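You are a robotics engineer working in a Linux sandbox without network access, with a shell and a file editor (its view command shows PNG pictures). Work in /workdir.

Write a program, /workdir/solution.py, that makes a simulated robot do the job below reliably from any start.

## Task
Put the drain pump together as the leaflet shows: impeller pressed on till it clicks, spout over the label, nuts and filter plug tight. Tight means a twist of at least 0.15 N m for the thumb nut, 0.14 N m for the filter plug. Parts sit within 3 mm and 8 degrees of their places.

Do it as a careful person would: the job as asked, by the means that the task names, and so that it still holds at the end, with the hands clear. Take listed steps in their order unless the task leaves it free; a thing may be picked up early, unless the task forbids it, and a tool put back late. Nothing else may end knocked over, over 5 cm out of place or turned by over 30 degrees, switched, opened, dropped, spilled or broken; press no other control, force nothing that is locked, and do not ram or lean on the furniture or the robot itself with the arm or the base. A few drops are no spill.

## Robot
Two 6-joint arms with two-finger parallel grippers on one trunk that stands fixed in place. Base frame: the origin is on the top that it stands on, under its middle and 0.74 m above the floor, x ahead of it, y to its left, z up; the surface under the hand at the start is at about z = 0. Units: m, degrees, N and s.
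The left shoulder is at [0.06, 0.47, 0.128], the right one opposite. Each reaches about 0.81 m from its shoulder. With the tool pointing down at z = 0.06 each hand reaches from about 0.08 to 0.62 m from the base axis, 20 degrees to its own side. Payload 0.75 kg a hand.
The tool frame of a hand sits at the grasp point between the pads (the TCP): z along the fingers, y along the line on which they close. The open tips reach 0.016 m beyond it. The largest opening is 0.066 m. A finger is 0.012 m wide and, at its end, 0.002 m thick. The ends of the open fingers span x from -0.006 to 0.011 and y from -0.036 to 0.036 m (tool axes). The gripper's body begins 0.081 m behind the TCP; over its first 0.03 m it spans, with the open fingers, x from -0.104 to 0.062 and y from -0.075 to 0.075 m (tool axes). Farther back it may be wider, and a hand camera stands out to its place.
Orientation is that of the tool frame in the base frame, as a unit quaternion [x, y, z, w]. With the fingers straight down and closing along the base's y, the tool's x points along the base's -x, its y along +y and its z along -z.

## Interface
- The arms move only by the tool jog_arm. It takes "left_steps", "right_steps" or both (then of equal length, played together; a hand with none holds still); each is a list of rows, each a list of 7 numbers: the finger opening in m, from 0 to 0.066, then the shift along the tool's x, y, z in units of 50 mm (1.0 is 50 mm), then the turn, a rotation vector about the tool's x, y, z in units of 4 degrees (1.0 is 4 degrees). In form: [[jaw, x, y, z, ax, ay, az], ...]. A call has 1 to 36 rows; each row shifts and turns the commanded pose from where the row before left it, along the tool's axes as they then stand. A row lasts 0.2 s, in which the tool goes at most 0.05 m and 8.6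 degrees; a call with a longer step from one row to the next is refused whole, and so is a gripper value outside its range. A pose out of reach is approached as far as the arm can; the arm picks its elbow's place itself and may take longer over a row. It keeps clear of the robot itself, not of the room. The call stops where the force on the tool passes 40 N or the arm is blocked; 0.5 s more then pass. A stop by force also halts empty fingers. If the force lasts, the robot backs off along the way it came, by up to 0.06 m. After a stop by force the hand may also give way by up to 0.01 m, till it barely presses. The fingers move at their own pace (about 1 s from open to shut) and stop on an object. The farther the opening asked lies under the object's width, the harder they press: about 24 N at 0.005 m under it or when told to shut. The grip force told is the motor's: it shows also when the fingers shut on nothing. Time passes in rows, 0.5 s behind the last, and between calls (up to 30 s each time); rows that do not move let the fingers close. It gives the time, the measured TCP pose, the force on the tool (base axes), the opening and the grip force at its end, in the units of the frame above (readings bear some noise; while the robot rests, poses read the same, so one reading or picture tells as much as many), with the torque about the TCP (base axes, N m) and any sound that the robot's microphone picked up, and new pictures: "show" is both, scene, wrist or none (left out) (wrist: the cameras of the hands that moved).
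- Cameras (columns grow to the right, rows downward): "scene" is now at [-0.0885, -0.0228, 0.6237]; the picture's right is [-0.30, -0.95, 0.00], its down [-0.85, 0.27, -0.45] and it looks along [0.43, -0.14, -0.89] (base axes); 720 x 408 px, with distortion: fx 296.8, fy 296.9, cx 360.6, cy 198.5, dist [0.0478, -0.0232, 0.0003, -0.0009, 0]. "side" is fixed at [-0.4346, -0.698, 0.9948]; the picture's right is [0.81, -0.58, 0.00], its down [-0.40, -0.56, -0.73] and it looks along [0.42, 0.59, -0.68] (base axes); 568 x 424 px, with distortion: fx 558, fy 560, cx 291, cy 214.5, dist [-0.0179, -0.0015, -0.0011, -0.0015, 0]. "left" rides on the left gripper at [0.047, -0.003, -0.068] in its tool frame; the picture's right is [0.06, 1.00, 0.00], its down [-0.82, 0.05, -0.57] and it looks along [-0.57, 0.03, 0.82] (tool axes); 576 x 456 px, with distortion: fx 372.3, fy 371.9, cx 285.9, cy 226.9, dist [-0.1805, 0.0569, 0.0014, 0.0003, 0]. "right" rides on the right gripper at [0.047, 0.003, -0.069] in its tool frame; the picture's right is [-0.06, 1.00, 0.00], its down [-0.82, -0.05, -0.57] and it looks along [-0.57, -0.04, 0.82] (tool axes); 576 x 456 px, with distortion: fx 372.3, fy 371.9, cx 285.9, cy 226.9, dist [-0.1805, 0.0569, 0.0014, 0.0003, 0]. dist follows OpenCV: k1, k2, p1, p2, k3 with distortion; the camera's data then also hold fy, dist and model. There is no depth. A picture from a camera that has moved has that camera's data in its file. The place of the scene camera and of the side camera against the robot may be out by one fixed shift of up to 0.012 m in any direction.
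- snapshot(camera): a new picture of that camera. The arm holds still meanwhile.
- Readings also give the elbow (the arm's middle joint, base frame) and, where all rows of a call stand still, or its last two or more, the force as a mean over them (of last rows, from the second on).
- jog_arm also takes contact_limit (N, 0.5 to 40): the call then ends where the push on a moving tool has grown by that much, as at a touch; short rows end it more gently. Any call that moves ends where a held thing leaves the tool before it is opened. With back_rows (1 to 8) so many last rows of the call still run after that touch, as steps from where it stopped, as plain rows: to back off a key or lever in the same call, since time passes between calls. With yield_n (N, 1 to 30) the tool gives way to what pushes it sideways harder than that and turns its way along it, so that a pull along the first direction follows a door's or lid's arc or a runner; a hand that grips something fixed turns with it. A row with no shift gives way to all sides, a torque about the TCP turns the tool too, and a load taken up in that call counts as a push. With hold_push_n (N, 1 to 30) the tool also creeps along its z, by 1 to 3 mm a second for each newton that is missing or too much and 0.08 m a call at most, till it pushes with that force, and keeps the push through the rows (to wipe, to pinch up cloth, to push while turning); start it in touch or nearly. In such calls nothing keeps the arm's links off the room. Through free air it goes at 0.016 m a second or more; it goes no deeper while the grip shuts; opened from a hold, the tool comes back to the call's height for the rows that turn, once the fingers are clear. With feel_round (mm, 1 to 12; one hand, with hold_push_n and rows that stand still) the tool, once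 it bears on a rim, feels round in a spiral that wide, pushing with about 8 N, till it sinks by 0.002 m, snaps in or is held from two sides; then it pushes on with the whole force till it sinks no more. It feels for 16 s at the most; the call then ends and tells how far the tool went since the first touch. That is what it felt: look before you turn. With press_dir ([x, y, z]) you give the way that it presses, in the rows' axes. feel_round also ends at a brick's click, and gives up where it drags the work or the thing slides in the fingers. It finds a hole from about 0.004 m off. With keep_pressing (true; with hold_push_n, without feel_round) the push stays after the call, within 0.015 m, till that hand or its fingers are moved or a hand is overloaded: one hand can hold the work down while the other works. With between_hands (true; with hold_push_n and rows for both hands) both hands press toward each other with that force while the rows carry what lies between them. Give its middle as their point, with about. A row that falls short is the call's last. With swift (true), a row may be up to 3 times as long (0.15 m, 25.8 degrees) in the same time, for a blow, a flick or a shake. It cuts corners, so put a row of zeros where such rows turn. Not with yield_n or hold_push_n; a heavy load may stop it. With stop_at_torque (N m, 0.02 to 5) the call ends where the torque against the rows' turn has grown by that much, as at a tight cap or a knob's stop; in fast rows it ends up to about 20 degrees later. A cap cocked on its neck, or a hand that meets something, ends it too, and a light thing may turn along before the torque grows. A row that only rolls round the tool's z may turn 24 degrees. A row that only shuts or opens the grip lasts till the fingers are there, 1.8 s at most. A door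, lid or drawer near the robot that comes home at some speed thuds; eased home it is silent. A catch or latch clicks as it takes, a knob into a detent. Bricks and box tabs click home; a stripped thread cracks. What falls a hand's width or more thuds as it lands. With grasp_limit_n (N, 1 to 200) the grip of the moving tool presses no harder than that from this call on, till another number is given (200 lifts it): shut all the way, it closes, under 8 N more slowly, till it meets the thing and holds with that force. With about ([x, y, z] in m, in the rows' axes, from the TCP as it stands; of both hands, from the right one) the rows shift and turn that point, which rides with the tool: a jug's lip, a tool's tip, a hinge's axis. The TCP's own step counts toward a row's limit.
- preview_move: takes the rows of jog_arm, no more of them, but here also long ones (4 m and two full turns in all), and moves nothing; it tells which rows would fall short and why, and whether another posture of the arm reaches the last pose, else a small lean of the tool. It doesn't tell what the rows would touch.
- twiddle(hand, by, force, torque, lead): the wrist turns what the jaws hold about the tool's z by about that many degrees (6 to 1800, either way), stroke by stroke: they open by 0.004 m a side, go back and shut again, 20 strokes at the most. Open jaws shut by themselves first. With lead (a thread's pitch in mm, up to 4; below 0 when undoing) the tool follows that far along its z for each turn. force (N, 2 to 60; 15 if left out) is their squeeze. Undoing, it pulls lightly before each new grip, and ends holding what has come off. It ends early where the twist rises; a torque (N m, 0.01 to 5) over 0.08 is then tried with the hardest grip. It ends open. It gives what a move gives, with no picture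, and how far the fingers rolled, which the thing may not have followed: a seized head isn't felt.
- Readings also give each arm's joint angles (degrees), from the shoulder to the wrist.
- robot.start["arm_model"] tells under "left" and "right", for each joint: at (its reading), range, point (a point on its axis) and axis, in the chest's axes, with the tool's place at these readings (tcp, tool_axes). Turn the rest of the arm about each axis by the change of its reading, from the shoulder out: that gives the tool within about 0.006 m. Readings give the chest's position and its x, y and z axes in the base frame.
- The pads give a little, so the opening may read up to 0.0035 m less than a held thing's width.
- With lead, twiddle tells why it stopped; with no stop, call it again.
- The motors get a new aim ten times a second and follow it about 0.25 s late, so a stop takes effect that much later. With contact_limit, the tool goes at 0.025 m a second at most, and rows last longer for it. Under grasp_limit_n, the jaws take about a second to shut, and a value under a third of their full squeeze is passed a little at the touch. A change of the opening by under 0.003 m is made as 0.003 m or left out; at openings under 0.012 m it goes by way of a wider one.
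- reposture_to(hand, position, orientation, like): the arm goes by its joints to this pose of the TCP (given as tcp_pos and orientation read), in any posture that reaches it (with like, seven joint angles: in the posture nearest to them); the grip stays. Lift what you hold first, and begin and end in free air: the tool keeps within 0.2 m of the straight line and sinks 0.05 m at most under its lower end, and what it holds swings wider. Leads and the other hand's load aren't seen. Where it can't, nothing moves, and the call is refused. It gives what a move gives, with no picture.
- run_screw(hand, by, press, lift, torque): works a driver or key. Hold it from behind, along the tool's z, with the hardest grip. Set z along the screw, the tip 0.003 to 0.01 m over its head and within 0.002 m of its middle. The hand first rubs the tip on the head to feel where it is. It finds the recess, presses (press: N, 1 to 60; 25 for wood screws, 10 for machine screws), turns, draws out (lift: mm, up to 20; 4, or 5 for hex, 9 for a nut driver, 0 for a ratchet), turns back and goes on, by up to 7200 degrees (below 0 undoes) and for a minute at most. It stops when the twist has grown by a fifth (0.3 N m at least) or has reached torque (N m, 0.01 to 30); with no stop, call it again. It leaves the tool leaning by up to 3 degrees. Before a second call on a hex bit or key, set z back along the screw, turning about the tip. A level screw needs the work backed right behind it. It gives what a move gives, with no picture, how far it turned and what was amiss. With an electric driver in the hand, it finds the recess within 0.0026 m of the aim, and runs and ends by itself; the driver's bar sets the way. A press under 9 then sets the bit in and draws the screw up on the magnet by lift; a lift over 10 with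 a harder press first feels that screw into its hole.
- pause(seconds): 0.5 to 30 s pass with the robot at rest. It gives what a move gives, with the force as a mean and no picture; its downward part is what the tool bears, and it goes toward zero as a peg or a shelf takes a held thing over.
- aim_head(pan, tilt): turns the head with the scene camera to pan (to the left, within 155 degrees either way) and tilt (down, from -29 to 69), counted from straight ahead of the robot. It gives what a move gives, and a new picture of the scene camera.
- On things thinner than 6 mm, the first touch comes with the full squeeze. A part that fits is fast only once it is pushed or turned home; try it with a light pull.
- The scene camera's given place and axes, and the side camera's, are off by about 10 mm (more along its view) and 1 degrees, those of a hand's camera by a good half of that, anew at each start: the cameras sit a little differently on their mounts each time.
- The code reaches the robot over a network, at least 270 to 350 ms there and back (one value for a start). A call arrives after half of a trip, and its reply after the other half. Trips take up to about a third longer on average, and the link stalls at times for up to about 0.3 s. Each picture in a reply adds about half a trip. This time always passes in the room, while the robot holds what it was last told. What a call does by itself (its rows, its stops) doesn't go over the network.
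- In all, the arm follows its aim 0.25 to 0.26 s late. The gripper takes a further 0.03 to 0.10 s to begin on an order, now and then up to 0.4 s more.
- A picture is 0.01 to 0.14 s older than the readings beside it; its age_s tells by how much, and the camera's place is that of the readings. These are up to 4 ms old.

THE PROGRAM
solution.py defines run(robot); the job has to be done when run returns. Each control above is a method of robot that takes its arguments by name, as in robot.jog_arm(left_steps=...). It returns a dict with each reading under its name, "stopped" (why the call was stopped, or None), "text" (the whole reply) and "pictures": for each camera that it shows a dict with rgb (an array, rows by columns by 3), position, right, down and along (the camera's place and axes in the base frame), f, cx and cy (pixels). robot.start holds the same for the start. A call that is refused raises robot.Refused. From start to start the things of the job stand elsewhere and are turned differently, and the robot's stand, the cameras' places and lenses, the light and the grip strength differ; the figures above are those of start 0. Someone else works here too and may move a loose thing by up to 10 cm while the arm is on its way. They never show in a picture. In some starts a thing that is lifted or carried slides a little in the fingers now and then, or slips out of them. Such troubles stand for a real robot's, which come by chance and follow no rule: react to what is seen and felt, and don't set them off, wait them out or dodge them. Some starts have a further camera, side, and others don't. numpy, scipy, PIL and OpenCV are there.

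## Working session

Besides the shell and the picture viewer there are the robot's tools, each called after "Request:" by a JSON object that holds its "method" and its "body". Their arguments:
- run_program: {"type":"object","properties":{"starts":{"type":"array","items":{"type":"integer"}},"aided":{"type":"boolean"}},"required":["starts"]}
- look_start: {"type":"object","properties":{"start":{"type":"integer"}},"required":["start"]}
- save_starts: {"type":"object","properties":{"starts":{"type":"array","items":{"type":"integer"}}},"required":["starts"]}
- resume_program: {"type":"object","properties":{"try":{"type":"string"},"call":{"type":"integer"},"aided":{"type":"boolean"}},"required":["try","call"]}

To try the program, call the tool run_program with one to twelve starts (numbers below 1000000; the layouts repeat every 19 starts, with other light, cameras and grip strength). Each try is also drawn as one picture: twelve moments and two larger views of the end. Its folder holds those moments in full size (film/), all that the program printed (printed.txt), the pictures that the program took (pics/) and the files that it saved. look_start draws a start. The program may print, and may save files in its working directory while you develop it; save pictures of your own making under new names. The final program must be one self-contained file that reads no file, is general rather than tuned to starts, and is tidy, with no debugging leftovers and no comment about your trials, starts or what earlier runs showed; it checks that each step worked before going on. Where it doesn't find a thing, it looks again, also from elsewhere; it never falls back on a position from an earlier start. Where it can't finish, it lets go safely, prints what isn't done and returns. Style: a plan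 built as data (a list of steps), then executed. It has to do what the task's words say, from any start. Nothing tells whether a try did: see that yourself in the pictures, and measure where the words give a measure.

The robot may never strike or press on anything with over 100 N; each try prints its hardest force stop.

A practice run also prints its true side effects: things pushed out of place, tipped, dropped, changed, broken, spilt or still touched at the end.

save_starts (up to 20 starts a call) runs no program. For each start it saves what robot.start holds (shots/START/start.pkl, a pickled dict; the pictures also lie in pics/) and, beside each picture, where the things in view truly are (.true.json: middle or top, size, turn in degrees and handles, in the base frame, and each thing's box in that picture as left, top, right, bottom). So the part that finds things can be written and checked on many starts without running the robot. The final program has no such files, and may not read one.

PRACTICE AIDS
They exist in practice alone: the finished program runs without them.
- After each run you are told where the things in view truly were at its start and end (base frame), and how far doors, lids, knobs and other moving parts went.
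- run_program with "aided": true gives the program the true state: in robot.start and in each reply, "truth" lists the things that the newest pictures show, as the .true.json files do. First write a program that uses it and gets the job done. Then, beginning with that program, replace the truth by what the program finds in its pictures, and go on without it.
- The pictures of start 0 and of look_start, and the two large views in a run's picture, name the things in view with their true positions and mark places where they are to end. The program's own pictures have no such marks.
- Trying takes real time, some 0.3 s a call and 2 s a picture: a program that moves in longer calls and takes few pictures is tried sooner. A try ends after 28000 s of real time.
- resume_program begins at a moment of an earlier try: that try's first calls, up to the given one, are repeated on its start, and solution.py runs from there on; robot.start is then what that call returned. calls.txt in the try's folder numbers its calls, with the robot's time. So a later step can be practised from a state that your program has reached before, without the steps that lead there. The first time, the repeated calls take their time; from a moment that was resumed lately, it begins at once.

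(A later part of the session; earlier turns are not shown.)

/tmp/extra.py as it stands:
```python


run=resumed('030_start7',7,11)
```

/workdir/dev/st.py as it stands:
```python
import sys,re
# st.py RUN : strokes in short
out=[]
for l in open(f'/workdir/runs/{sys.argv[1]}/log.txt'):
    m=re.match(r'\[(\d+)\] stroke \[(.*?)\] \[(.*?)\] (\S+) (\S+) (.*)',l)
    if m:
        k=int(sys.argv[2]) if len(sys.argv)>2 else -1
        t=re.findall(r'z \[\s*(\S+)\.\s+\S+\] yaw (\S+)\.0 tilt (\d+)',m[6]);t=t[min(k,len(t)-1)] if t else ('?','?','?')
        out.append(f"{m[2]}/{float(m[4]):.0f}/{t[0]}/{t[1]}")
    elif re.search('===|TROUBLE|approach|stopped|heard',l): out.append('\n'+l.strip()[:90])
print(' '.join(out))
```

```bash
cd /workdir && cat src/60_hand.py src/70_bench.py
```

```text
DOWN = frame(axes=np.diag([-1.0, 1.0, -1.0]))
PINCH = frame((PAD, 0, TIP - 3))
SLACK = [0.7] * 3 + [0.2 * DEG] * 3


class Hand(Arm):
    """An arm in terms of where its tool truly is, as its camera has shown."""

    def __init__(self, link, belief, side):
        super().__init__(link, side)
        self.belief, self.inward = belief, -1 if side == "left" else 1
        self.names = self.offsets, self.slack, self.skew = [f"{side} {name}" for name in ("offsets", "slack", "skew")]
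        belief.start(self.offsets, np.zeros(6), np.radians([1.5, 1, 1, 2.5, 2.5, 2.5]))
        belief.start(self.slack, np.zeros(6), SLACK)
        belief.start(self.skew, np.zeros(6), [5, 5, 8] + [0.5 * DEG] * 3)
        picture = Picture(link.reply["pictures"][side])
        self.given_mount = inverse(self.read_pose()) @ picture.camera
        self.load, self.hold, self.slip, self.guise = None, np.eye(4), f"{side} slip", f"{side} guise"
        self.quality = 0.0    # with which the load's shape last fitted a picture
        link.listeners.append(self.update)

    def update(self):
        before, self.joints = self.joints, self.read_joints()
        self.belief.fade(self.slack, np.exp(-np.linalg.norm(self.joints - before) / (40 * DEG)), SLACK)

    def pose(self):
        return self.forward(self.joints + self.belief[self.offsets])[0] @ step(self.belief[self.slack])

    def mount(self):
        return self.given_mount @ step(self.belief[self.skew])

    def camera(self):
        return self.pose() @ self.mount()

    def held(self):
        """The pose of the load in the tool's frame."""
        return PINCH @ step(self.belief[self.slip]) @ inverse(PINCH) @ self.hold

    def take(self, part, hold):
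        """Notes a new load. Its guise is the small error with which its shape fits the camera's pictures."""
        self.load, self.hold, self.quality = part, hold, 0.7
        part.lose()
        self.belief.start(self.slip, np.zeros(6), [0.7, 0.3, 0.6, 0.4 * DEG, 0.4 * DEG, 1.5 * DEG])
        tilt = 0.7 / max(part.shape.radius, part.shape.height)
        self.belief.start(self.guise, np.zeros(6), [0.25, 0.25, 0.4, tilt, tilt, 1e-3])

    def let_go(self):
        self.load.last = (self.pose() @ self.held())[:3, 3]
        self.load = None

    def foot(self):
        """The height of the load's foot."""
        return (self.pose() @ self.held())[2, 3]

    def tips(self):
        """The height of the fingertips."""
        return carry(self.pose(), (PAD, 0, TIP))[2]

    def vantage(self, point, distance, yaw=0.0, lean=0.0):
        """The pose from which the camera faces a point; a lean makes it look more steeply down."""
        pose = upright((0, 0, 0), yaw) @ frame(axes=rotation((0, lean, 0))) @ DOWN
        return shifted(pose, point - carry(pose @ self.given_mount, (0, 0, distance)))

    def opening(self):
        return 1000 * self.reading("grip_width")

    def path(self, poses):
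        """The motors' angles for true poses of the tool."""
        offsets, back, path = self.belief[self.offsets], inverse(step(self.belief[self.slack])), [self.joints]
        for pose in poses:
            path.append(self.solve(pose @ back, path[-1] + offsets) - offsets)
        return path[1:]

    def reaches(self, *goals):
        try:
            return bool(self.path(self.route(goals, 60.0)))
        except Trouble:
            return False

    def route(self, goals, stride):
        return [pose for start, goal in zip((self.pose(), *goals), goals) for pose in line(start, goal, stride)]

    def move(self, *goals, stride=25.0, **options):
        self.follow(self.path(self.route(goals, stride)), **options)

    def relax(self):
        """Takes back the push on whatever the tool touches."""
        self.move(self.pose(), learn=False)

    def approach(self, goal, tolerance=0.5, tries=5):
        """Comes down onto a pose, each time from the same side, until it stands close enough."""
        aside = unit(np.cross(UP, goal[:3, 3] - self.points[0]))
        for _ in range(tries):
            self.move(shifted(goal, 6 * UP + 2 * aside), stride=4)
            self.move(goal, stride=3)
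            error = (self.pose() - goal)[:3, 3]
            if np.hypot(*error[:2]) < tolerance and abs(error[2]) < 1 + tolerance:
                break
        note("approach", _ + 1, error)  # dev

    def rise(self, by, stride=8.0):
        self.move(shifted(self.pose(), by * UP), stride=stride, learn=False)

    def grip(self, opening, **options):
        self.jaw = opening
        self.send([self.aim], **options)

    def play(self, rows, **options):
        try:
            super().play(rows, **options)
        finally:
            self.feel_load()

    def feel_load(self):
        if self.load and self.opening() < 1.5:
            name = self.load.name
            self.let_go()
            raise Trouble(f"the {name} has slipped out of the fingers")

    def picture(self):
        """A picture of the hand's camera, with the fingers masked."""
        picture = self.link.picture(self.side)
        self.feel_load()
        self.mask(picture)
        return picture

    def mask(self, picture):
        for shadow in finger_shadows(self.opening()):
            corners = picture.pixels(carry(inverse(self.mount()), shadow))
            cv2.fillPoly(picture.hidden, [corners.astype(np.int32)], 1.0)
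        picture.hidden = cv2.dilate(picture.hidden, np.ones((7, 7)))

    def find_fingers(self, picture):
        """Learns how the camera sits on the hand."""
        picture.hidden[:] = 0
        edges = finger_outline(self.opening())
        expectation = self.belief.expect(lambda: inverse(self.mount()), [self.skew], 60)
        match = locate(picture, lambda pose: edges, *expectation[:2])
        if match.quality > 0.6:
            self.belief.learn(expectation, match)
        self.mask(picture)
        note("fingers", self.side, match.quality, self.belief[self.skew][:3])  # dev
        return match.quality > 0.6


# ---------------------------------------------------------------- finding things

SLIDE = [1.5, 0.3, 2.5, 1 * DEG, 4 * DEG, 3 * DEG]    # how a load may shift in the fingers


class Thing:
    """A thing that stands upright, on the table or on its carrier."""

    def __init__(self, belief, name, shape):
        self.belief, self.name, self.shape = belief, name, shape
        self.known, self.carrier = False, None
        self.turns = 0.0                 # by which it has been screwed down
        self.first = self.last = None    # where it was when it was first and last lost sight of

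    def names(self):
        return [self.name] + (self.carrier.names() if self.carrier else [])

    def put(self, pose, across, up, yaw, carrier=None):
        """Sets where the thing stands, and how unsure that is in mm and degrees."""
        self.belief.start(self.name, [*pose[:3, 3], yaw_of(pose)], [across, across, up, yaw * DEG])
        self.known, self.carrier = True, carrier

    def doubt(self, across, up, yaw):
        self.belief.loosen(self.name, [across, across, up, yaw * DEG])

    def lose(self):
        self.last, self.known, self.carrier, self.turns = self.place(), False, None, 0.0
        self.first = self.last if self.first is None else self.first

    def set_height(self, height):
        self.belief[self.name][2] = height

    def local(self):
        return upright(self.belief[self.name][:3], self.belief[self.name][3])

    def pose(self):
        return self.carrier.pose() @ self.local() if self.carrier else self.local()

    def place(self):
        return self.pose()[:3, 3]


class Bench:
    """The things of the job, and what the cameras tell of them."""

    def __init__(self, link, belief):
        self.link, self.belief = link, belief
        self.motor = Thing(belief, "motor", MOTOR)
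        self.boards = {side: Thing(belief, f"{side} board", BOARD) for side in ("left", "right")}
        self.parts = {}

    def things(self):
        return [thing for thing in (self.motor, *self.parts.values()) if thing.known]

    def stands(self):
        """The stands on the boards, as solids and pose: they are where their parts were first found."""
        return [([part.shape.stand], frame((*(part.place() if part.first is None else part.first)[:2], BOARD_TOP)))
                for part in self.parts.values() if part.shape.stand and (part.known or part.first is not None)]

    def headroom(self):
        """A height that clears everything."""
        return 20 + max([STUD_TOP] + [thing.place()[2] + thing.shape.height for thing in self.things()])

    def crowding(self, points, part):
        """How much other things are in the way of these points."""
        others = [(thing.shape.solids, thing.pose()) for thing in self.things() if thing is not part]
        others += [(solids, pose) for solids, pose in self.stands() if np.linalg.norm((pose[:3, 3] - part.place())[:2]) > 10]
        return sum(weight * solid.holds(carry(inverse(pose), points), margin).any()
                   for solids, pose in others for solid in solids for margin, weight in ((0, 9), (2, 3), (5, 1)))

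    def free_spot(self, side):
        """The spot of a board that is farthest from everything on it."""
        taken = [(thing.place(), thing.shape.radius) for thing in self.things()]
        taken += [(pose[:3, 3], solids[0].radius) for solids, pose in self.stands()]
        spots = carry(self.boards[side].pose(), [(x, y, 0) for x in range(-60, 61, 20) for y in range(-60, 61, 20)])
        return max(spots, key=lambda spot: min(np.linalg.norm((spot - place)[:2]) - radius for place, radius in taken))

    def survey(self, picture):
        """Finds the boards and the motor in a picture of the scene camera."""
        def best(shape, centre, reach, gap, least):
            back = inverse(picture.camera)
            matches = [locate(picture, seen_as(shape.solids), back @ pose, spread(10, 10, 10, 1.2, 6), 3)
                       for pose in sweep(picture, picture.camera, shape, centre, reach, lambda spots: 0, gap)]
            note("survey", np.array([match.score for match in matches]))  # dev
            poses = [picture.camera @ match.pose for match in sorted(matches, key=lambda match: -match.score)
                     if match.score > least]
            return [upright(pose[:3, 3] * (1, 1, 0), yaw_of(pose)) for pose in poses]

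        boards = best(BOARD, (250, 0), 450, 5, 0.6)[:2]
        if len(boards) < 2:
            return False
        middle = (boards[0] + boards[1])[:2, 3] / 2
        motors = best(MOTOR, middle, 100, 3, 0.48) or best(MOTOR, middle, 350, 3, 0.48)
        if not motors:
            return False
        self.motor.put(motors[0], 15, 0.3, 2)
        for board, pose in zip(self.boards.values(), sorted(boards, key=lambda pose: -pose[1, 3])):
            board.put(upright(pose[:3, 3], wrap(yaw_of(pose), BOARD.period)), 15, 0.3, 2)
        return True

    def screens(self, hand, thing):
        """What may hide a thing from the hand's camera."""
        back, place = inverse(hand.camera()), (hand.pose() if thing is hand.load else thing.pose())[:3, 3]
        near = [(other.shape.solids, back @ other.pose()) for other in self.things() if other is not thing
                and np.linalg.norm(other.place() - place) < other.shape.radius + thing.shape.radius + 50]
        near += [(solids, back @ pose) for solids, pose in self.stands() if np.linalg.norm(pose[:3, 3] - place) < 70]
        if thing is hand.load:
            near.append(([Fingers(hand.opening())], inverse(hand.mount())))
        elif hand.load:
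            near.append((hand.load.shape.solids, inverse(hand.mount()) @ hand.held()))
        return near

    def observe(self, hand, picture, thing, least=0.45):
        """Looks for a thing where it is expected, and learns from it if it is there."""
        expectation = self.belief.expect(lambda: inverse(hand.camera()) @ thing.pose(), hand.names + thing.names(),
                                         thing.shape.radius)
        outline = seen_as(thing.shape.solids, self.screens(hand, thing))
        match = locate(picture, outline, *expectation[:2])
        good = match.quality > least and match.seen > 0.12
        show(picture, outline(match.pose), match.pose, f"{thing.name} {match.quality:.2f}")  # dev
        note("see", thing.name, "q", match.quality, "seen", match.seen, "d", unstep(inverse(expectation[0]) @ match.pose) / [1, 1, 1, DEG, DEG, DEG], "" if good else "MISSED")  # dev
        if good:
            self.belief.learn(expectation, match)
        return good

    def askew(self, hand, picture, thing):
        """How a thing lies shifted and tilted against its expected pose; None if it is not there."""
        prior, outline = inverse(hand.camera()) @ thing.pose(), seen_as(thing.shape.solids, self.screens(hand, thing))
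        match = locate(picture, outline, prior, spread(2, 2, 2.5, 4, 8 if thing.shape.period else 0.1))
        show(picture, outline(match.pose), match.pose, f"askew {match.quality:.2f}")  # dev
        note("askew", thing.name, "q", match.quality, "seen", match.seen)  # dev
        return unstep(inverse(prior) @ match.pose) if match.quality > 0.45 and match.seen > 0.12 else None

    def track(self, hand, picture, thing):
        """Observes a loose thing that may have been nudged."""
        for across, yaw in ((0.3, 0.2), (3, 2), (10, 6)):
            thing.doubt(across, 0, yaw if thing.shape.period else 0)
            if self.observe(hand, picture, thing, 0.45 if across < 1 else 0.52):
                return True
        return False

    def observe_load(self, hand, picture, least=0.35):
        """Sees how the load sits in the fingers, and whether it has slid there."""
        shape, picture = hand.load.shape, copy(picture)
        picture.hidden = np.zeros_like(picture.hidden)
        outline = seen_as(shape.solids, self.screens(hand, hand.load))

        def look(belief):
            hand.belief = belief
            expectation = belief.expect(lambda: inverse(hand.mount()) @ hand.held() @ step(belief[hand.guise]),
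                                        [hand.skew, hand.slip, hand.guise], shape.radius)
            hand.belief = self.belief
            return expectation, locate(picture, outline, *expectation[:2])

        looser = deepcopy(self.belief)
        looser.loosen(hand.slip, SLIDE)
        (expectation, match), slid = look(self.belief), look(looser)
        note("held", hand.load.name, "q", match.quality, slid[1].quality, "score", match.score, slid[1].score)  # dev
        if match.quality < 0.72 * hand.quality and slid[1].score > match.score + 0.1 and slid[1].quality > least:
            self.belief.loosen(hand.slip, SLIDE)
            expectation, match = slid
        good = match.quality > least
        show(picture, outline(match.pose), match.pose, f"held {match.quality:.2f}")  # dev
        if good:
            self.belief.learn(expectation, match)
            hand.quality = match.quality
        note("   slip", self.belief[hand.slip] / [1, 1, 1, DEG, DEG, DEG], "guise", self.belief[hand.guise] / [1, 1, 1, DEG, DEG, DEG], "SLID" if match is slid[1] else "", "" if good else "MISSED")  # dev
        return good

    def ground(self, spots):
        """The height at which a thing would lie at these spots."""
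        levels = [(board, BOARD.solids[0]) for board in self.boards.values()]
        levels += [(self.motor, MOTOR_BASE), (self.motor, MOTOR_FLANGE)]
        height = np.zeros(np.shape(spots)[:-1])
        for thing, block in levels:
            if thing.known:
                over = (np.abs(carry(inverse(thing.pose()), spots)[..., :2]) < block.high[:2]).all(-1)
                height = np.maximum(height, over * block.high[2])
        return height

    def search(self, hand, picture, part, centre, reach, least=0.5):
        """Looks for a part all over an area."""
        camera, back, shape = hand.camera(), inverse(hand.camera()), part.shape
        lift, turn = np.mean(shape.rests), 8 if shape.period else 0.1

        def fitted(pose):
            stand = [([shape.stand], back @ frame((*pose[:2, 3], BOARD_TOP)))] if shape.stand else []
            return locate(picture, seen_as(shape.solids, stand), back @ pose, spread(4, 4, 1 + lift, 0.7, turn), 3)

        def best(poses):
            matches = [fitted(pose) for pose in poses]
            note("search", part.name, [f'{m.score:.2f}@{(camera @ m.pose)[:2, 3].round()}' for m in matches][:4])  # dev
            match = max(matches, key=lambda match: match.score)
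            pose = camera @ match.pose
            return match.score, np.array([*pose[:2, 3], self.ground(pose[:3, 3]) + lift]), yaw_of(pose)

        taken = [other for other in self.things() if other is not part and other.shape is shape]
        poses = [pose for pose in sweep(picture, camera, shape, centre, reach, lambda spots: self.ground(spots) + lift,
                                        max(3, shape.radius / 9))
                 if all(np.linalg.norm((pose[:3, 3] - other.place())[:2]) > shape.radius for other in taken)]
        if not poses:
            return False
        score, place, yaw = best(poses)
        if shape.period:
            score, place, yaw = best(upright(place, yaw + by) for by in np.arange(0, shape.period, 30 * DEG))
        if score < least:
            return False
        part.put(upright(place, yaw), 6, 0.5 + lift, turn)
        part.known = self.observe(hand, picture, part)
        return part.known
```

```bash
cd /workdir && cat src/20_vision.py; cat dev/hooks.py build.py
```

```text
# ---------------------------------------------------------------- shapes

# A cue tells how a surface differs from what lies beside it, as weights on the logarithms
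# of red, green, blue and the least of the three.
CUES = {
    "any": (0, 0, 0, 0),
    "dark": (-0.33, -0.33, -0.33, 0),
    "light": (0.33, 0.33, 0.33, 0),
    "white": (0, 0, 0, 1.2),
    "grey": (-0.8, 0, 0.8, 0),
    "red": (0.7, -0.7, 0, 0),
    "orange": (1.2, -1.2, 0, 0),
    "yellow": (0.3, 0.5, -0.8, 0),
    "teal": (-1.0, 1.0, 0, 0),
    "blue": (-0.6, 0, 0.6, 0),
    "pale blue": (-1.2, 0, 1.2, 0),
}


def spokes(radius):
    angles = np.linspace(0, 2 * np.pi, int(16 + 1.6 * radius), endpoint=False)
    return np.c_[np.cos(angles), np.sin(angles), 0 * angles]


class Tube:
    """An upright cylinder, with a bore if `bore` is given; `face` is the cue of its end against its side."""

    def __init__(self, radius, low, high, cue, at=(0, 0), bore=0.0, weight=1.0, face="any"):
        self.radius, self.low, self.high, self.bore = radius, low, high, bore
        self.cue, self.face, self.at, self.weight = cue, face, np.array([*at, 0.0]), weight

    def holds(self, points, margin):
        r = np.hypot(points[..., 0] - self.at[0], points[..., 1] - self.at[1])
        z = points[..., 2]
        inside = (r < self.radius + margin) & (z > self.low - margin) & (z < self.high + margin)
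        return inside & (r > self.bore - margin) if self.bore else inside

    def edges(self, eye):
        """Yields points, tangents, outward directions and the cue of each visible run of edge."""
        for radius, outward in ((self.radius, 1), (self.bore, -1))[:2 if self.bore else 1]:
            radial = spokes(radius)
            for z, cap in ((self.high, 1), (self.low, -1)):
                points = self.at + radius * radial + z * UP
                wall_seen = outward * ((eye - points) * radial).sum(1) > 0
                cap_seen = cap * (eye[2] - z) > 0
                tangents = np.cross(UP, radial)
                normals = outward * radial + cap * UP
                if outward < 0 and radius < 15 and cap_seen:
                    yield points, tangents, radial, "dark"
                    continue
                outline = wall_seen != cap_seen
                yield points[outline], tangents[outline], normals[outline], self.cue
                crease = wall_seen & cap_seen
                yield points[crease], tangents[crease], outward * radial[crease], self.face
        toward = (eye - self.at) * (1, 1, 0)
        cos = self.radius / max(np.linalg.norm(toward), 1e-6)
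        count = int((self.high - self.low) / 3)
        if cos < 1 and count > 1:
            heights = np.linspace(self.low, self.high, count + 2)[1:-1, None] * UP
            for side in (1, -1):
                normal = rotation(UP * side * np.arccos(cos)) @ unit(toward)
                yield (self.at + self.radius * normal + heights, np.tile(UP, (count, 1)),
                       np.tile(normal, (count, 1)), self.cue)


class Block:
    """A box between two corners."""

    def __init__(self, low, high, cue, pitch=4.0, weight=1.0):
        self.low, self.high = np.array(low, float), np.array(high, float)
        self.cue, self.pitch, self.weight = cue, pitch, weight

    def holds(self, points, margin):
        return ((points > self.low - margin) & (points < self.high + margin)).all(-1)

    def edges(self, eye):
        axes, ends = np.eye(3), {-1: self.low, 1: self.high}
        for along, a, b in ((0, 1, 2), (1, 2, 0), (2, 0, 1)):
            count = int((self.high[along] - self.low[along]) / self.pitch)
            for side_a, side_b in ((1, 1), (1, -1), (-1, 1), (-1, -1)):
                seen = (int(side_a * (eye[a] - ends[side_a][a]) > 0)
                        + int(side_b * (eye[b] - ends[side_b][b]) > 0))
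                if not seen or count < 2:
                    continue
                points = np.empty((count, 3))
                points[:, along] = np.linspace(self.low[along], self.high[along], count + 2)[1:-1]
                points[:, a], points[:, b] = ends[side_a][a], ends[side_b][b]
                yield (points, np.tile(axes[along], (count, 1)),
                       np.tile(side_a * axes[a] + side_b * axes[b], (count, 1)),
                       self.cue if seen == 1 else "any")


class Spot:
    """A round patch or opening in a level face."""

    def __init__(self, radius, height, at=(0, 0), cue="dark", weight=1.0):
        self.radius, self.centre, self.cue, self.weight = radius, np.array([*at, height]), cue, weight

    def holds(self, points, margin):
        return np.zeros(points.shape[:-1], bool)

    def edges(self, eye):
        if eye[2] > self.centre[2]:
            radial = spokes(self.radius)
            yield self.centre + self.radius * radial, np.cross(UP, radial), radial, self.cue


class Placed:
    """A solid at another pose."""

    def __init__(self, solid, pose):
        self.solid, self.pose, self.cue, self.weight = solid, pose, solid.cue, solid.weight

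    def holds(self, points, margin):
        return self.solid.holds(carry(inverse(self.pose), points), margin)

    def edges(self, eye):
        turn = self.pose[:3, :3].T
        for points, tangents, normals, cue in self.solid.edges(carry(inverse(self.pose), eye)):
            yield carry(self.pose, points), tangents @ turn, normals @ turn, cue


class Outline:
    """Edge samples of a thing, in its own frame."""

    def __init__(self, points, tangents, normals, cues, weights):
        self.points, self.tangents, self.normals = points, tangents, normals
        self.cues, self.weights = cues, weights

    def part(self, keep):
        return Outline(self.points[keep], self.tangents[keep], self.normals[keep],
                       self.cues[keep], self.weights[keep])


RAY_STEPS = np.r_[np.arange(0.8, 12, 1.0), np.arange(12, 110, 2.5)]


def crosses(solids, starts, directions, margin):
    points = starts[:, None] + RAY_STEPS[None, :, None] * directions[:, None]
    hit = np.zeros(len(starts), bool)
    for solid in solids:
        hit |= solid.holds(points, margin).any(1)
    return hit


def outline_of(solids, eye, screens=()):
    """The edges that `eye` sees; `screens` are other things, as (solids, pose in this frame)."""
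    runs = []
    for solid in solids:
        alike = [other for other in solids if other.cue == solid.cue and other is not solid]
        for points, tangents, normals, cue in solid.edges(eye) if solid.weight else ():
            cues = np.tile(np.array(CUES[cue], float), (len(points), 1))
            if cue == solid.cue and alike:
                beside = points + 0.7 * normals
                cues[crosses(alike, beside, unit(beside - eye), 0.3)] = 0
            runs.append((points, tangents, normals, cues, np.full(len(points), solid.weight)))
    edges = Outline(*(np.concatenate(column) for column in zip(*runs)))
    toward = unit(eye - edges.points)
    hidden = crosses(solids, edges.points, toward, -0.25)
    for others, pose in screens:
        back = inverse(pose)
        hidden |= crosses(others, carry(back, edges.points), toward @ back[:3, :3].T, 0.8)
    return edges.part(~hidden)


# ---------------------------------------------------------------- pictures

class Picture:
    def __init__(self, data):
        rgb = data["rgb"].astype(np.float32)
        self.height, self.width = rgb.shape[:2]
        self.root = cv2.GaussianBlur(16 * np.sqrt(rgb + 4), (0, 0), 0.6)
        self.log = cv2.GaussianBlur(np.log(np.dstack([rgb, rgb.min(2)]) + 12), (0, 0), 0.8)
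        self.hidden = np.zeros((self.height, self.width), np.float32)
        self.focal = np.array([data["f"], data.get("fy", data["f"])])
        self.centre = np.array([data["cx"], data["cy"]])
        self.distortion = np.array(data.get("dist", np.zeros(5)), float)
        axes = np.array([data["right"], data["down"], data["along"]]).T
        self.camera = frame(1000 * np.array(data["position"]), Rotation.from_matrix(axes).as_matrix())

    def pixels(self, points):
        """Where points of the camera's frame show."""
        depth = np.maximum(points[..., 2], 1.0)
        x, y = points[..., 0] / depth, points[..., 1] / depth
        r2 = np.minimum(x * x + y * y, 2.0)
        k1, k2, p1, p2, k3 = self.distortion
        gain = 1 + r2 * (k1 + r2 * (k2 + r2 * k3))
        return np.stack([x * gain + 2 * p1 * x * y + p2 * (r2 + 2 * x * x),
                         y * gain + p1 * (r2 + 2 * y * y) + 2 * p2 * x * y], -1) * self.focal + self.centre

    @staticmethod
    def sample(image, pixels):
        pixels = np.clip(pixels, -9, 9999).astype(np.float32)
        return cv2.remap(image, pixels[..., 0], pixels[..., 1], cv2.INTER_LINEAR,
                         borderMode=cv2.BORDER_REPLICATE)

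    def shows(self, pixels):
        inside = ((pixels > 3) & (pixels < (self.width - 4, self.height - 4))).all(-1)
        return inside & (self.sample(self.hidden, pixels.reshape(-1, *pixels.shape[-2:])) < 0.5).reshape(inside.shape)

    def place(self, edges, poses):
        """Pixels and outward pixel normals of the edges, for a stack of poses in the camera's frame."""
        turn = poses[:, :3, :3].transpose(0, 2, 1)
        points = edges.points @ turn + poses[:, None, :3, 3]
        tangents, normals = edges.tangents @ turn, edges.normals @ turn
        plane = np.cross(points, tangents)
        outward = np.sign((plane * normals).sum(-1, keepdims=True))
        return self.pixels(points), unit(plane[..., :2]) * outward

    @staticmethod
    def contrast(drop, cues):
        """How well a drop in log colour across an edge suits its cue, from -0.5 to 1."""
        signed = np.clip((drop * cues).sum(-1) / 0.3, -0.5, 1)
        plain = np.minimum(np.abs(drop).max(-1) / 0.3, 1) * 0.7
        return np.where(cues.any(-1), signed, plain)

    def scores(self, edges, poses, gap):
        pixels, normals = self.place(edges, poses)
        drop = self.sample(self.log, pixels - gap * normals) - self.sample(self.log, pixels + gap * normals)
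        value = np.where(self.shows(pixels), self.contrast(drop, edges.cues), 0.15)
        return value @ edges.weights / edges.weights.sum()

    def nearest_edges(self, edges, pose, reach):
        """For each sample the best edge across it: pixels, normals, offsets, strengths and what shows."""
        pixels, normals = (a[0] for a in self.place(edges, pose[None]))
        offsets = np.arange(-reach - 2, reach + 2.1, 0.5)
        line = pixels[:, None] + offsets[None, :, None] * normals[:, None]
        aside = (normals[:, ::-1] * (1.2, -1.2))[:, None]
        root, log = (sum(self.sample(image, line + k * aside) for k in (-1, 0, 1)) / 3
                     for image in (self.root, self.log))
        slope = np.linalg.norm(root[:, 2:] - root[:, :-2], axis=2)
        before, here, after = slope[:, 1:-3], slope[:, 2:-2], slope[:, 3:-1]
        offsets = offsets[3:-3]
        strength = self.contrast(log[:, :-6] - log[:, 6:], edges.cues[:, None])
        strength = np.where((here >= after) & (here > before) & (here > 3), strength, 0)
        merit = strength * np.minimum(here, 40) ** 0.4 * np.exp(-(offsets / reach) ** 2)
        best = np.arange(len(pixels)), merit.argmax(1)
        a, b, c = before[best], here[best], after[best]
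        fine = 0.25 * np.clip((a - c) / np.minimum(a - 2 * b + c, -1e-6), -1, 1)
        shows = self.shows(pixels)
        return pixels, normals, offsets[best[1]] + fine, np.maximum(strength[best], 0) * shows, shows


class Match:
    """A thing's pose in the camera's frame, what the edges tell of it, and how well they fit."""

    def __init__(self, pose, information, quality, seen, score):
        self.pose, self.information = pose, information
        self.quality, self.seen, self.score = quality, seen, score


def refine(picture, edges, pose, prior, covariance, reaches=(5, 3, 2, 2)):
    """Pulls a pose onto the picture's edges."""
    stiffness = np.linalg.inv(covariance)
    rough = max(1.0, 0.45 * picture.focal[0] / np.linalg.norm(pose[:3, 3]))    # in pixels: what the shapes leave out
    for reach in reaches:
        reach = max(reach, 2 * rough)
        pixels, normals, offsets, strength, shows = picture.nearest_edges(edges, pose, reach)
        goals = pixels + offsets[:, None] * normals

        def misfit(six):
            return ((picture.pixels(carry(pose @ step(six), edges.points)) - goals) * normals).sum(1)

        errors, slopes = jacobian(misfit, np.zeros(6), np.array([0.01] * 3 + [1e-4] * 3))
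        away, six = unstep(inverse(prior) @ pose), np.zeros(6)
        for _ in range(4):
            left = errors + slopes @ six
            weights = edges.weights * np.minimum(2 * strength, 1) / (1 + (left / (0.3 * reach)) ** 2)
            information = slopes.T @ (slopes * weights[:, None])
            six = -np.linalg.solve(information + stiffness, slopes.T @ (weights * errors) + stiffness @ away)
        pose = pose @ step(six)
    met = edges.weights * np.minimum(2 * strength, 1) * np.exp(-((errors + slopes @ six) / rough) ** 2)
    importance = np.where(edges.cues.any(1), 1.0, 0.5)
    visible, whole = (edges.weights * importance) @ shows, edges.weights @ importance
    quality = met @ importance / max(visible, 1e-6)
    away = unstep(inverse(prior) @ pose)
    score = (met @ importance + 0.2 * (whole - visible)) / whole - 0.002 * away @ stiffness @ away
    return Match(pose, information, quality, visible / whole, score)


def varied(pose, sixes):
    steps = np.tile(np.eye(4), (len(sixes), 1, 1))
    steps[:, :3, :3] = Rotation.from_rotvec(sixes[:, 3:]).as_matrix()
    steps[:, :3, 3] = sixes[:, :3]
    return pose @ steps


def locate(picture, outline, prior, covariance, gap=4.0):
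    """Finds a thing near its prior pose; `outline` gives its edges for a pose in the camera's frame."""
    random = np.random.default_rng(1)
    edges = outline(prior)
    if len(edges.points) < 12:
        return Match(prior, np.zeros((6, 6)), 0.0, 0.0, 0.0)
    few = edges.part(random.permutation(len(edges.points))[:110])
    root = np.linalg.cholesky(covariance)
    trial = picture.place(few, varied(prior, np.r_[np.zeros((1, 6)), root.T]))[0]
    sway = np.sqrt(np.minimum(np.square(trial[1:] - trial[0]).sum(-1), 1e5).mean(1))

    def distinct(draws, merits, apart, most):
        """The best draws that lie so many pixels apart."""
        order = np.argsort(-merits)[:400]
        pixels, kept = picture.place(few, varied(prior, draws[order] @ root.T))[0], []
        for k in range(len(order)):
            if len(kept) < most and (np.square(pixels[kept] - pixels[k]).sum(-1).mean(-1) > apart ** 2).all():
                kept.append(k)
        return draws[order[kept]]

    starts = [prior]
    if sway.max() > 1.0:
        count = int(np.clip(25 * np.square(sway).sum() / gap ** 2, 300, 9000))
        draws = random.normal(size=(count, 6)) * 1.2
        merits = picture.scores(few, varied(prior, draws @ root.T), gap) - 0.002 * np.square(draws).sum(1)
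        draws = distinct(draws, merits, 0.7 * gap, 24)
        for width in (gap, 0.7 * gap, 0.5 * gap):
            stride = np.minimum(0.7, 0.7 * width / (sway + 1e-6))
            brood = draws[:, None] + random.normal(size=(len(draws), 50, 6)) * stride
            brood[:, 0] = draws
            merits = picture.scores(few, varied(prior, brood.reshape(-1, 6) @ root.T), max(width, 1.5))
            merits = merits.reshape(len(draws), -1) - 0.002 * np.square(brood).sum(2)
            draws = distinct(brood[np.arange(len(draws)), merits.argmax(1)], merits.max(1), 0.6 * width, len(draws) * 3 // 5 + 1)
        starts += list(varied(prior, draws @ root.T))
    reaches = (gap + 1, max(0.75 * gap, 2), 2)
    best = max((refine(picture, edges, start, prior, covariance, reaches) for start in starts),
               key=lambda match: match.score)
    edges = outline(best.pose)
    if len(edges.points) < 12:
        return Match(prior, np.zeros((6, 6)), 0.0, 0.0, 0.0)
    return refine(picture, edges, best.pose, prior, covariance, (3, 2, 2))


def seen_as(solids, screens=()):
    """The outline function of a thing; `screens` are (solids, pose in the camera's frame)."""
    def outline(pose):
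        back = inverse(pose)
        return outline_of(solids, back[:3, 3], [(others, back @ place) for others, place in screens])
    return outline


def sweep(picture, camera, shape, centre, reach, height, gap, count=4):
    """Tries a shape upright all over a level area; gives its best poses there, best first."""
    back, found = inverse(camera), []
    cell = max(2 * shape.radius, 40)
    ticks = np.arange(-np.ceil(reach / cell), np.ceil(reach / cell) + 1) * cell
    for x, y in ((x, y) for x in ticks for y in ticks if np.hypot(x, y) < reach + cell / 2):
        middle = np.array([centre[0] + x, centre[1] + y, 0.0])
        seen = carry(back, middle)
        aside = np.abs(picture.pixels(seen) - picture.centre) - picture.focal * cell / max(seen[2], 1)
        if seen[2] < 60 or (aside > picture.centre).any():
            continue
        pitch = 1.3 * gap * np.linalg.norm(seen) / picture.focal[0]
        steps = np.arange(-cell / 2, cell / 2, pitch)
        spots = np.array([middle + (a, b, 0) for a in steps for b in steps])
        spots[:, 2] = height(spots)
        for yaw in np.arange(0, shape.period or 1e-6, min(1.4 * pitch / shape.radius, 20 * DEG)):
            poses = np.tile(upright((0, 0, 0), yaw), (len(spots), 1, 1))
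            poses[:, :3, 3] = spots
            edges = outline_of(shape.solids, carry(inverse(upright(spots.mean(0), yaw)), camera[:3, 3]))
            telling = np.flatnonzero(edges.cues.any(1))
            edges = edges.part(telling[::len(telling) // 80 + 1])
            scores = picture.scores(edges, back @ poses, gap)
            found += [(scores[k], poses[k], edges, pitch) for k in np.argsort(-scores)[:2]]
    jitter, finer, best = np.random.default_rng(1).uniform(-1, 1, (200, 6)), [], []
    for _, pose, edges, pitch in sorted(found, key=lambda entry: -entry[0])[:80]:
        poses = varied(pose, jitter * pitch * (1, 1, 0, 0, 0, bool(shape.period) / shape.radius))
        scores = picture.scores(edges, back @ poses, 0.7 * gap)
        finer.append((scores.max(), poses[scores.argmax()]))
    for _, pose in sorted(finer, key=lambda entry: -entry[0]):
        if len(best) < count and all(np.linalg.norm((pose - other)[:3, 3]) > 0.7 * shape.radius for other in best):
            best.append(pose)
    return best

import pickle,time,traceback,os
np.set_printoptions(precision=2,suppress=True,linewidth=220)
DEV={'calls':[],'shots':0,'out':'.'}
def note(*a):
    with open(DEV['out']+'/log.txt','a') as f: print(f"[{len(DEV['calls'])}]",*[f'{x:.2f}' if isinstance(x,(float,np.floating)) else x for x in a],file=f)
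def trace(*a):
    with open(DEV['out']+'/trace.txt','a') as f: print(f"[{len(DEV['calls'])}]",*a,file=f)
class Saver(pickle.Pickler):
    def persistent_id(s,o):
        if isinstance(o,Recorder): return 'robot'
        return s.names.get(id(o))
def checkpoint(job,index):
    with open(f"{DEV['out']}/state_{index}.pkl",'wb') as f:
        p=Saver(f);p.names={id(v):k for k,v in globals().items() if isinstance(v,type) and v.__module__==Saver.__module__ or isinstance(v,Shape)}
        p.dump((job,DEV.get('base',0)+len(DEV['calls'])))
    note('=== step',index,'call',DEV.get('base',0)+len(DEV['calls']),'t',job.link.reply['t'])
def restore(path,robot):
    class U(pickle.Unpickler):
        def persistent_load(s,k): return robot if k=='robot' else globals()[k]
    job,DEV['base']=U(open(path,'rb')).load();print('restored',job.link.reply['t'],robot.start['t']);return job
def overlay(pic,items,scale=1.5,rot=True,text=None):
    im=np.clip((pic.root/16)**2-4,0,255).astype(np.uint8)[:,:,::-1]
    im=cv2.resize(im,None,fx=scale,fy=scale,interpolation=cv2.INTER_CUBIC)
    for edges,pose in items:
        if not len(edges.points): continue
        px,n,off,st,sh=pic.nearest_edges(edges,pose,2)
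        for q,o,s,h,w in zip(px,off,st,sh,edges.weights):
            if h and w: cv2.circle(im,tuple(np.round(((q+.5)*scale-.5)*16).astype(int)),int(11*scale),(0,255,0) if s>.25 and abs(o)<1 else (255,0,255),-1,cv2.LINE_AA,4)
    if rot: im=im[::-1,::-1].copy()
    if text: cv2.putText(im,text,(4,16),0,.5,(255,255,0),1,cv2.LINE_AA)
    return im
def tile(ims,cols,out='/workdir/pics/m.png'):
    h=max(i.shape[0] for i in ims);w=max(i.shape[1] for i in ims)
    W=np.zeros((h*((len(ims)+cols-1)//cols),w*cols,3),np.uint8)
    for k,i in enumerate(ims): W[k//cols*h:k//cols*h+i.shape[0],k%cols*w:k%cols*w+i.shape[1]]=i
    cv2.imwrite(out,W)
def show(pic,edges,pose,text):
    if not hasattr(pic,'items'): pic.items=[];pic.text=f"{len(DEV['calls'])}";pic.n=len(DEV['calls'])
    pic.items.append((edges,pose));pic.text+=' '+text
    cv2.imwrite(f"{DEV['out']}/ov_{pic.n:04d}.jpg",overlay(pic,pic.items,1.25,pic.width<600,pic.text),[1,90])
class Recorder:
    def __init__(s,robot): s.r=robot;s.start=robot.start;s.Refused=robot.Refused
    def __getattr__(s,name):
        if name.startswith('__'): raise AttributeError(name)
        def call(**k):
            try: reply=getattr(s.r,name)(**k)
            except s.Refused as e:
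                DEV['calls'].append((name,k,str(e)));raise
            DEV['calls'].append((name,k,reply));return reply
        return call
def pack(reply):
    if isinstance(reply,str) or not reply.get('pictures'): return reply
    return {**reply,'pictures':{c:{**p,'rgb':cv2.imencode('.png',p['rgb'])[1]} for c,p in reply['pictures'].items()}}
def unpack(reply):
    if isinstance(reply,str) or not reply.get('pictures'): return reply
    return {**reply,'pictures':{c:{**p,'rgb':cv2.imdecode(p['rgb'],1)} for c,p in reply['pictures'].items()}}
def recorded(fn):
    def run(robot):
        try: fn(Recorder(robot))
        except Exception: print(traceback.format_exc())
        pickle.dump((pack(robot.start),[(n,k,pack(r)) for n,k,r in DEV['calls']]),open('rec.pkl','wb'))
    return run
def truth(job,name):
    T=job.link.reply.get('truth',[]);M=[t for t in T if t['name']=='pump motor']
    o=np.array(M[0]['centre'])*[1,1,0] if M else 0
    return ' | '.join(f"TRUE {'rel' if M else 'abs'} {(1000*(np.array(t['centre'])-o))[:2].round()} z {(1000*np.array(t['foot_top_z'])).round()} yaw {t['yaw']} tilt {t['tilt']}" for t in T if name.split()[-1] in t['name'] and 'board' not in t['name'] and not ('nut' in name and t['foot_top_z'][0]<0.012))


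def resumed(path,first,last=99):
    def run(robot):
        job=restore('/workdir/runs/'+path+f'/state_{first}.pkl',robot);job.fittings=FITTINGS
        for h in job.hands.values(): h.__dict__.setdefault('drag',0.02);h.inward=-1 if h.side=='left' else 1
        for p in job.parts.values(): p.__dict__.setdefault('turns',0.0)
        for index in range(first,min(last+1,len(PLAN))):
            if index>first: checkpoint(job,index)
            if not attempt(job,*PLAN[index]): print('NOT DONE',PLAN[index][0]);return
        checkpoint(job,index+1)
        if last>=len(PLAN): attempt(job,'clear',Job.retire)
    return run
"""build.py [dev [extra.py ...]] -> solution.py"""
import glob,sys,re
dev=len(sys.argv)>1
text=''.join(open(f).read() for f in sorted(glob.glob('/workdir/src/*.py')))
if dev:
    text+='\n'+open('/workdir/dev/hooks.py').read()+''.join(open(f).read() for f in sys.argv[2:])+'\nrun=recorded(run)\n'
else:
    text=''.join(l for l in text.splitlines(True) if not l.rstrip().endswith('# dev'))
compile(text,'solution.py','exec')
open('/workdir/solution.py','w').write(text);print(len(text.splitlines()),'lines')
```

```bash
cd /workdir && ls runs | tail -8; for r in 037_start5 037_start13; do echo == $r; cat runs/$r/printed.txt | head; grep -n -E "=== step|TROUBLE|heard|stopped" runs/$r/log.txt | cut -c1-200; done
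```

```text
031_start7
032_start7
033_start7
034_start7
035_start7
036_start7
037_start13
037_start5
== 037_start5
push the seal on: the fingers have not closed on the seal
put the housing on, its spout over the label: the right arm cannot reach a pose
tighten the right nut: the right arm cannot reach a pose
screw the filter plug in: the right arm cannot reach a pose
The pump is put together.
1:[0] === step 0 call 0 t 0.00
6:[6] === step 1 call 6 t 9.90
63:[68] === step 2 call 68 t 117.30
112:[136] === step 3 call 136 t 218.80
127:[156] TROUBLE push the seal on the fingers have not closed on the seal
183:[242] === step 4 call 242 t 377.70
233:[309] heard: snap
235:[311] === step 5 call 311 t 476.70
275:[363] === step 6 call 363 t 558.90
280:[372] TROUBLE put the housing on, its spout over the label the right arm cannot reach a pose
334:[445] === step 7 call 445 t 697.00
444:[674] === step 8 call 674 t 1134.80
462:[702] === step 9 call 702 t 1184.50
577:[921] === step 10 call 921 t 1606.50
597:[1046] === step 11 call 1046 t 1792.60
602:[1055] TROUBLE tighten the right nut the right arm cannot reach a pose
615:[1141] === step 12 call 1141 t 1940.20
627:[1184] === step 13 call 1184 t 2013.80
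632:[1193] TROUBLE screw the filter plug in the right arm cannot reach a pose
693:[1309] === step 14 call 1309 t 2227.20
== 037_start13
The pump is put together.
1:[0] === step 0 call 0 t 0.00
6:[6] === step 1 call 6 t 9.70
63:[62] === step 2 call 62 t 110.80
112:[124] === step 3 call 124 t 204.50
171:[202] === step 4 call 202 t 320.60
220:[260] heard: snap
222:[262] === step 5 call 262 t 406.60
262:[322] === step 6 call 322 t 501.70
317:[385] === step 7 call 385 t 615.00
427:[580] === step 8 call 580 t 1003.00
445:[608] === step 9 call 608 t 1054.80
560:[829] === step 10 call 829 t 1486.10
577:[939] === step 11 call 939 t 1652.50
595:[1013] === step 12 call 1013 t 1777.30
607:[1040] === step 13 call 1040 t 1827.20
668:[1153] === step 14 call 1153 t 2032.10
```

```bash
cd /workdir && sed -n 112,135p runs/037_start5/log.txt | cut -c1-230; echo; sed -n 275,286p runs/037_start5/log.txt | cut -c1-200; echo; python3 dev/st.py 037_start5 | tail -42 | cut -c1-200
```

```text
[136] === step 3 call 136 t 218.80
[139] see left board q 0.90 seen 0.85 d [ 0.45 -0.63  0.69 -0.04 -0.17  0.11] 
[139] see seal q 0.69 seen 1.00 d [ 0.73  0.26 -5.47 -0.36  0.08  0.01] 
[139] see impeller q 0.66 seen 1.00 d [-0.16 -0.2  -0.64  0.19 -0.13 -0.01] 
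[139] see gasket q 0.93 seen 1.00 d [-0.15 -0.1   0.4  -0.06  0.12 -0.  ] 
[139] pick seal [228.49 243.02  10.91] yaw 3.44 TRUE rel [-57. 224.] z [11. 20.] yaw -87.0 tilt 0
[142] see left board q 0.97 seen 0.37 d [ 0.46  0.43 -0.31  0.05 -0.09  0.06] 
[142] see seal q 0.86 seen 1.00 d [ 0.57  0.49 -0.6  -0.06  0.24  0.  ] 
[145] see left board q 0.82 seen 0.19 d [ 0.01  0.35 -0.08 -0.01 -0.06  0.08] 
[145] see seal q 0.88 seen 1.00 d [ 0.43  0.25 -0.79  0.02  0.49  0.01] 
[147] approach 1 [0.52 0.05 0.17]
[149] see left board q 0.81 seen 0.12 d [ 0.15 -0.04  0.19  0.   -0.05  0.01] 
[149] see seal q 0.86 seen 1.00 d [ 0.35  0.19 -0.7  -0.    0.59  0.01] 
[155] approach 3 [ 0.71  0.32 -0.82]
[156] grip 24.30 2.80 [ 4.26  0.42 16.63]
[156] TROUBLE push the seal on the fingers have not closed on the seal
[162] see left board q 0.90 seen 0.85 d [-0.21 -0.48  0.75  0.   -0.15 -0.14] 
[162] see seal q 0.66 seen 1.00 d [ 0.23 -0.99 -2.94 -0.06  0.13  0.04] 
[162] see impeller q 0.70 seen 1.00 d [ 0.38  0.01  0.35  0.17 -0.07 -0.11] 
[162] see gasket q 0.91 seen 1.00 d [-0.2   0.06  0.42 -0.03  0.13  0.02] 
[162] pick seal [228.72 242.76  10.69] yaw 3.45 TRUE rel [-57. 223.] z [11. 20.] yaw -87.0 tilt 0
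[165] see left board q 0.96 seen 0.37 d [ 0.46  0.57 -0.43  0.06 -0.1   0.03] 
[165] see seal q 0.81 seen 1.00 d [ 0.48  0.24 -0.06 -0.1   0.26  0.01] 
[168] see left board q 0.88 seen 0.18 d [-0.07  0.23 -0.03  0.   -0.06  0.07] 

[363] === step 6 call 363 t 558.90
[369] fingers right 0.98 [ 6.79  5.04 -3.23]
[369] see motor q 0.86 seen 1.00 d [-5.28 -1.66  3.86  0.94  1.4  -3.16] 
[372] fingers right 0.98 [ 6.79  5.04 -3.25]
[372] see motor q 0.79 seen 1.00 d [-0.54 -0.75 -0.47 -0.1   0.05 -0.11] 
[372] TROUBLE put the housing on, its spout over the label the right arm cannot reach a pose
[378] see right board q 0.86 seen 0.83 d [-7.14 -4.69  0.38 -0.03  0.05 -0.92] 
[378] search housing ['0.83@[ 339. -223.]', '0.17@[ 211. -243.]', '0.15@[ 207. -197.]', '0.20@[ 297. -196.]']
[378] search housing ['0.83@[ 339. -223.]', '0.80@[ 339. -223.]', '0.58@[ 339. -223.]', '0.57@[ 339. -223.]']
[378] see housing q 0.83 seen 1.00 d [-0.    0.02  0.34 -0.23 -0.09  0.01] 
[378] search right nut ['0.76@[ 227. -257.]', '0.81@[ 227. -203.]', '0.22@[ 290. -306.]', '0.17@[ 172. -280.]']
[378] see right nut q 0.84 seen 1.00 d [ 0.14 -0.17 -0.95 -0.49 -0.46 -0.  ] 

[521] approach 5 [-0.4  -0.75 -0.22] 0.05/23/75/89 0.01/24/75/52 0.01/25/75/17 -0.01/23/75/-7 0.02/23/74/-45 0.03/24/74/-82 0.02/25/74/-116 0.07/23/74/-138 0.05/24/74/-176 0.05/25/74/150 0.02/25/74/11
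[562] approach 5 [0.32 0.81 0.01] 0.04/24/74/-10 0.06/23/73/-47 0.03/23/73/-90 0.01/24/73/-126 0.02/25/73/-161 0.05/23/73/177 -0.01/24/73/139 0.06/24/73/101 0.02/25/73/66 -0.03/23/73/42 0.03/23/73/3 0
[599] approach 3 [ 0.67 -0.09  0.08] 0.05/24/72/-130 0.03/24/72/-167 0.06/24/72/160 0./23/72/132 0.04/24/72/94 0.06/25/72/59 0.07/25/72/23 0.05/23/72/-3 0.04/23/71/-43 0.03/24/71/-80 0.04/25/71/-115 0
[636] approach 3 [ 0.12  0.38 -0.24] 0.01/25/71/111 0.05/23/71/87 0.02/24/71/50 0.04/24/71/15 0.05/24/71/-18 0.05/23/70/-48 0.08/24/70/-86 0.04/25/70/-121 0.01/24/70/-154 0.01/23/70/177 0.01/24/70/140
[671] approach 2 [0.04 0.45 0.56] 0./23/70/3 
[674] === step 8 call 674 t 1134.80 
[685] approach 1 [ 0.55 -0.06  0.06] 
[691] approach 2 [ 0.67  0.26 -1.29] 
[702] === step 9 call 702 t 1184.50 
[725] approach 1 [ 0.72  0.54 -0.8 ] 
[737] approach 5 [2.04 0.55 2.12] 
[748] approach 1 [ 0.74  0.67 -3.34] 
[754] approach 2 [ 0.47 -0.73 -0.35] 
[758] approach 1 [-0.07 -0.18 -0.53] 
[776] approach 1 [ 0.6  -0.32  0.91] 0./23/75/40 0.02/23/75/3 0.01/24/75/-32 -0.01/24/75/-63 -0.01/23/75/-92 0.05/24/74/-129 0.04/25/74/-161 0.05/23/74/178 0.04/24/74/141 0.04/25/74/112 0.05/23/74/88 
[811] approach 2 [ 0.11  0.77 -1.1 ] 0.07/24/74/-39 -0.01/25/74/-74 0.01/24/73/-105 0.03/23/73/-138 0./24/73/-174 0.02/25/73/154 0.04/23/73/133 0./24/73/97 0.05/25/73/64 0.05/23/73/43 -0.02/24/73/7 0.
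[846] approach 2 [-0.09 -0.6  -0.44] 0.03/25/72/-117 0.05/23/72/-138 -0.01/24/72/-174 0.01/25/72/154 0.03/23/72/133 0.05/24/72/97 -0./25/72/63 0.05/23/72/42 -0.02/24/72/6 -0./25/72/-25 0.06/23/72/-47 
[885] approach 4 [-0.2   0.33 -0.3 ] -0.01/24/71/-174 0.03/25/71/153 -0.01/23/71/128 0.02/23/71/90 0.01/24/71/53 0.01/25/71/19 0.02/23/71/-2 0.01/24/71/-39 -0.01/25/71/-73 0.02/23/71/-93 0.03/24/70/-1
[918] approach 1 [0.55 0.43 0.64] -0.01/24/70/96 
[921] === step 10 call 921 t 1606.50 
[933] approach 5 [-0.41 -0.87 -0.93] 0.04 0.07 0.04 0.05 0.05 0.03/24/70/61 0.03 0.04 0.03 0.04 0.03 0.04/24/70/29 0.01 0.05 0.03 0.06 0.05 0.07/22/70/-3 0.03 0.05 0.05 0.03 0.02 0.07/22/70/-45 0.06 0
[1038] approach 1 [ 0.16 -0.73 -0.87] 0.16 0.08 0.02 0.05 0.33/22/69/5 
[1046] === step 11 call 1046 t 1792.60 
[1055] TROUBLE tighten the right nut the right arm cannot reach a pose 
[1074] approach 5 [ 0.23 -0.    2.06] 0.06 0.04 0.02 0.04 0.09 0.1 /24/69/5 0.06 0.07 0.06 0.02 0.06 0.06/24/69/5 -0.01  0.05  0.05  0.09  0.1   0.12/22/69/5 0.09 0.09 0.07 0.12 0.08 0.11/23/69/5 0.1 
[1141] === step 12 call 1141 t 1940.20 
[1169] approach 5 [ 0.83 -0.65 -1.42]  0.23  0.16  0.05 -0.03  0.34/22/69/4  0.21  0.17  0.09 -0.07  0.37/22/69/4 
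[1184] === step 13 call 1184 t 2013.80 
[1193] TROUBLE screw the filter plug in the right arm cannot reach a pose 
[1211] approach 3 [-0.3   0.    0.31] 
[1221] approach 4 [-0.38 -0.17 -1.21] 
[1232] approach 1 [-0.39 -0.14 -1.45] 
[1236] approach 1 [-0.58 -0.07 -0.36] 
[1240] approach 1 [-0.34  0.29 -1.21] 
[1259] approach 1 [-0.25  0.42  0.09] 0.02/43/107/-59 
[1266] approach 1 [-0.11  0.78  0.38] 0.05/43/106/-159 
[1273] approach 1 [ 0.53 -0.34  0.7 ] 0.05/43/106/102 
[1282] approach 2 [-0.39  0.21  1.02] 0.07/43/105/2 0.03/43/104/-97 
[1299] approach 5 [-0.04  0.54  1.15] 0.04/43/103/164 
[1306] approach 1 [-0.34 -0.36 -1.24] 0.08/43/102/64 
[1309] === step 14 call 1309 t 2227.20 
[1315] approach 2 [-0.38  0.05 -0.85] 0.11 0.14 0.22 0.23 0.28 0.28/43/102/42 0.28/43/102/40
```

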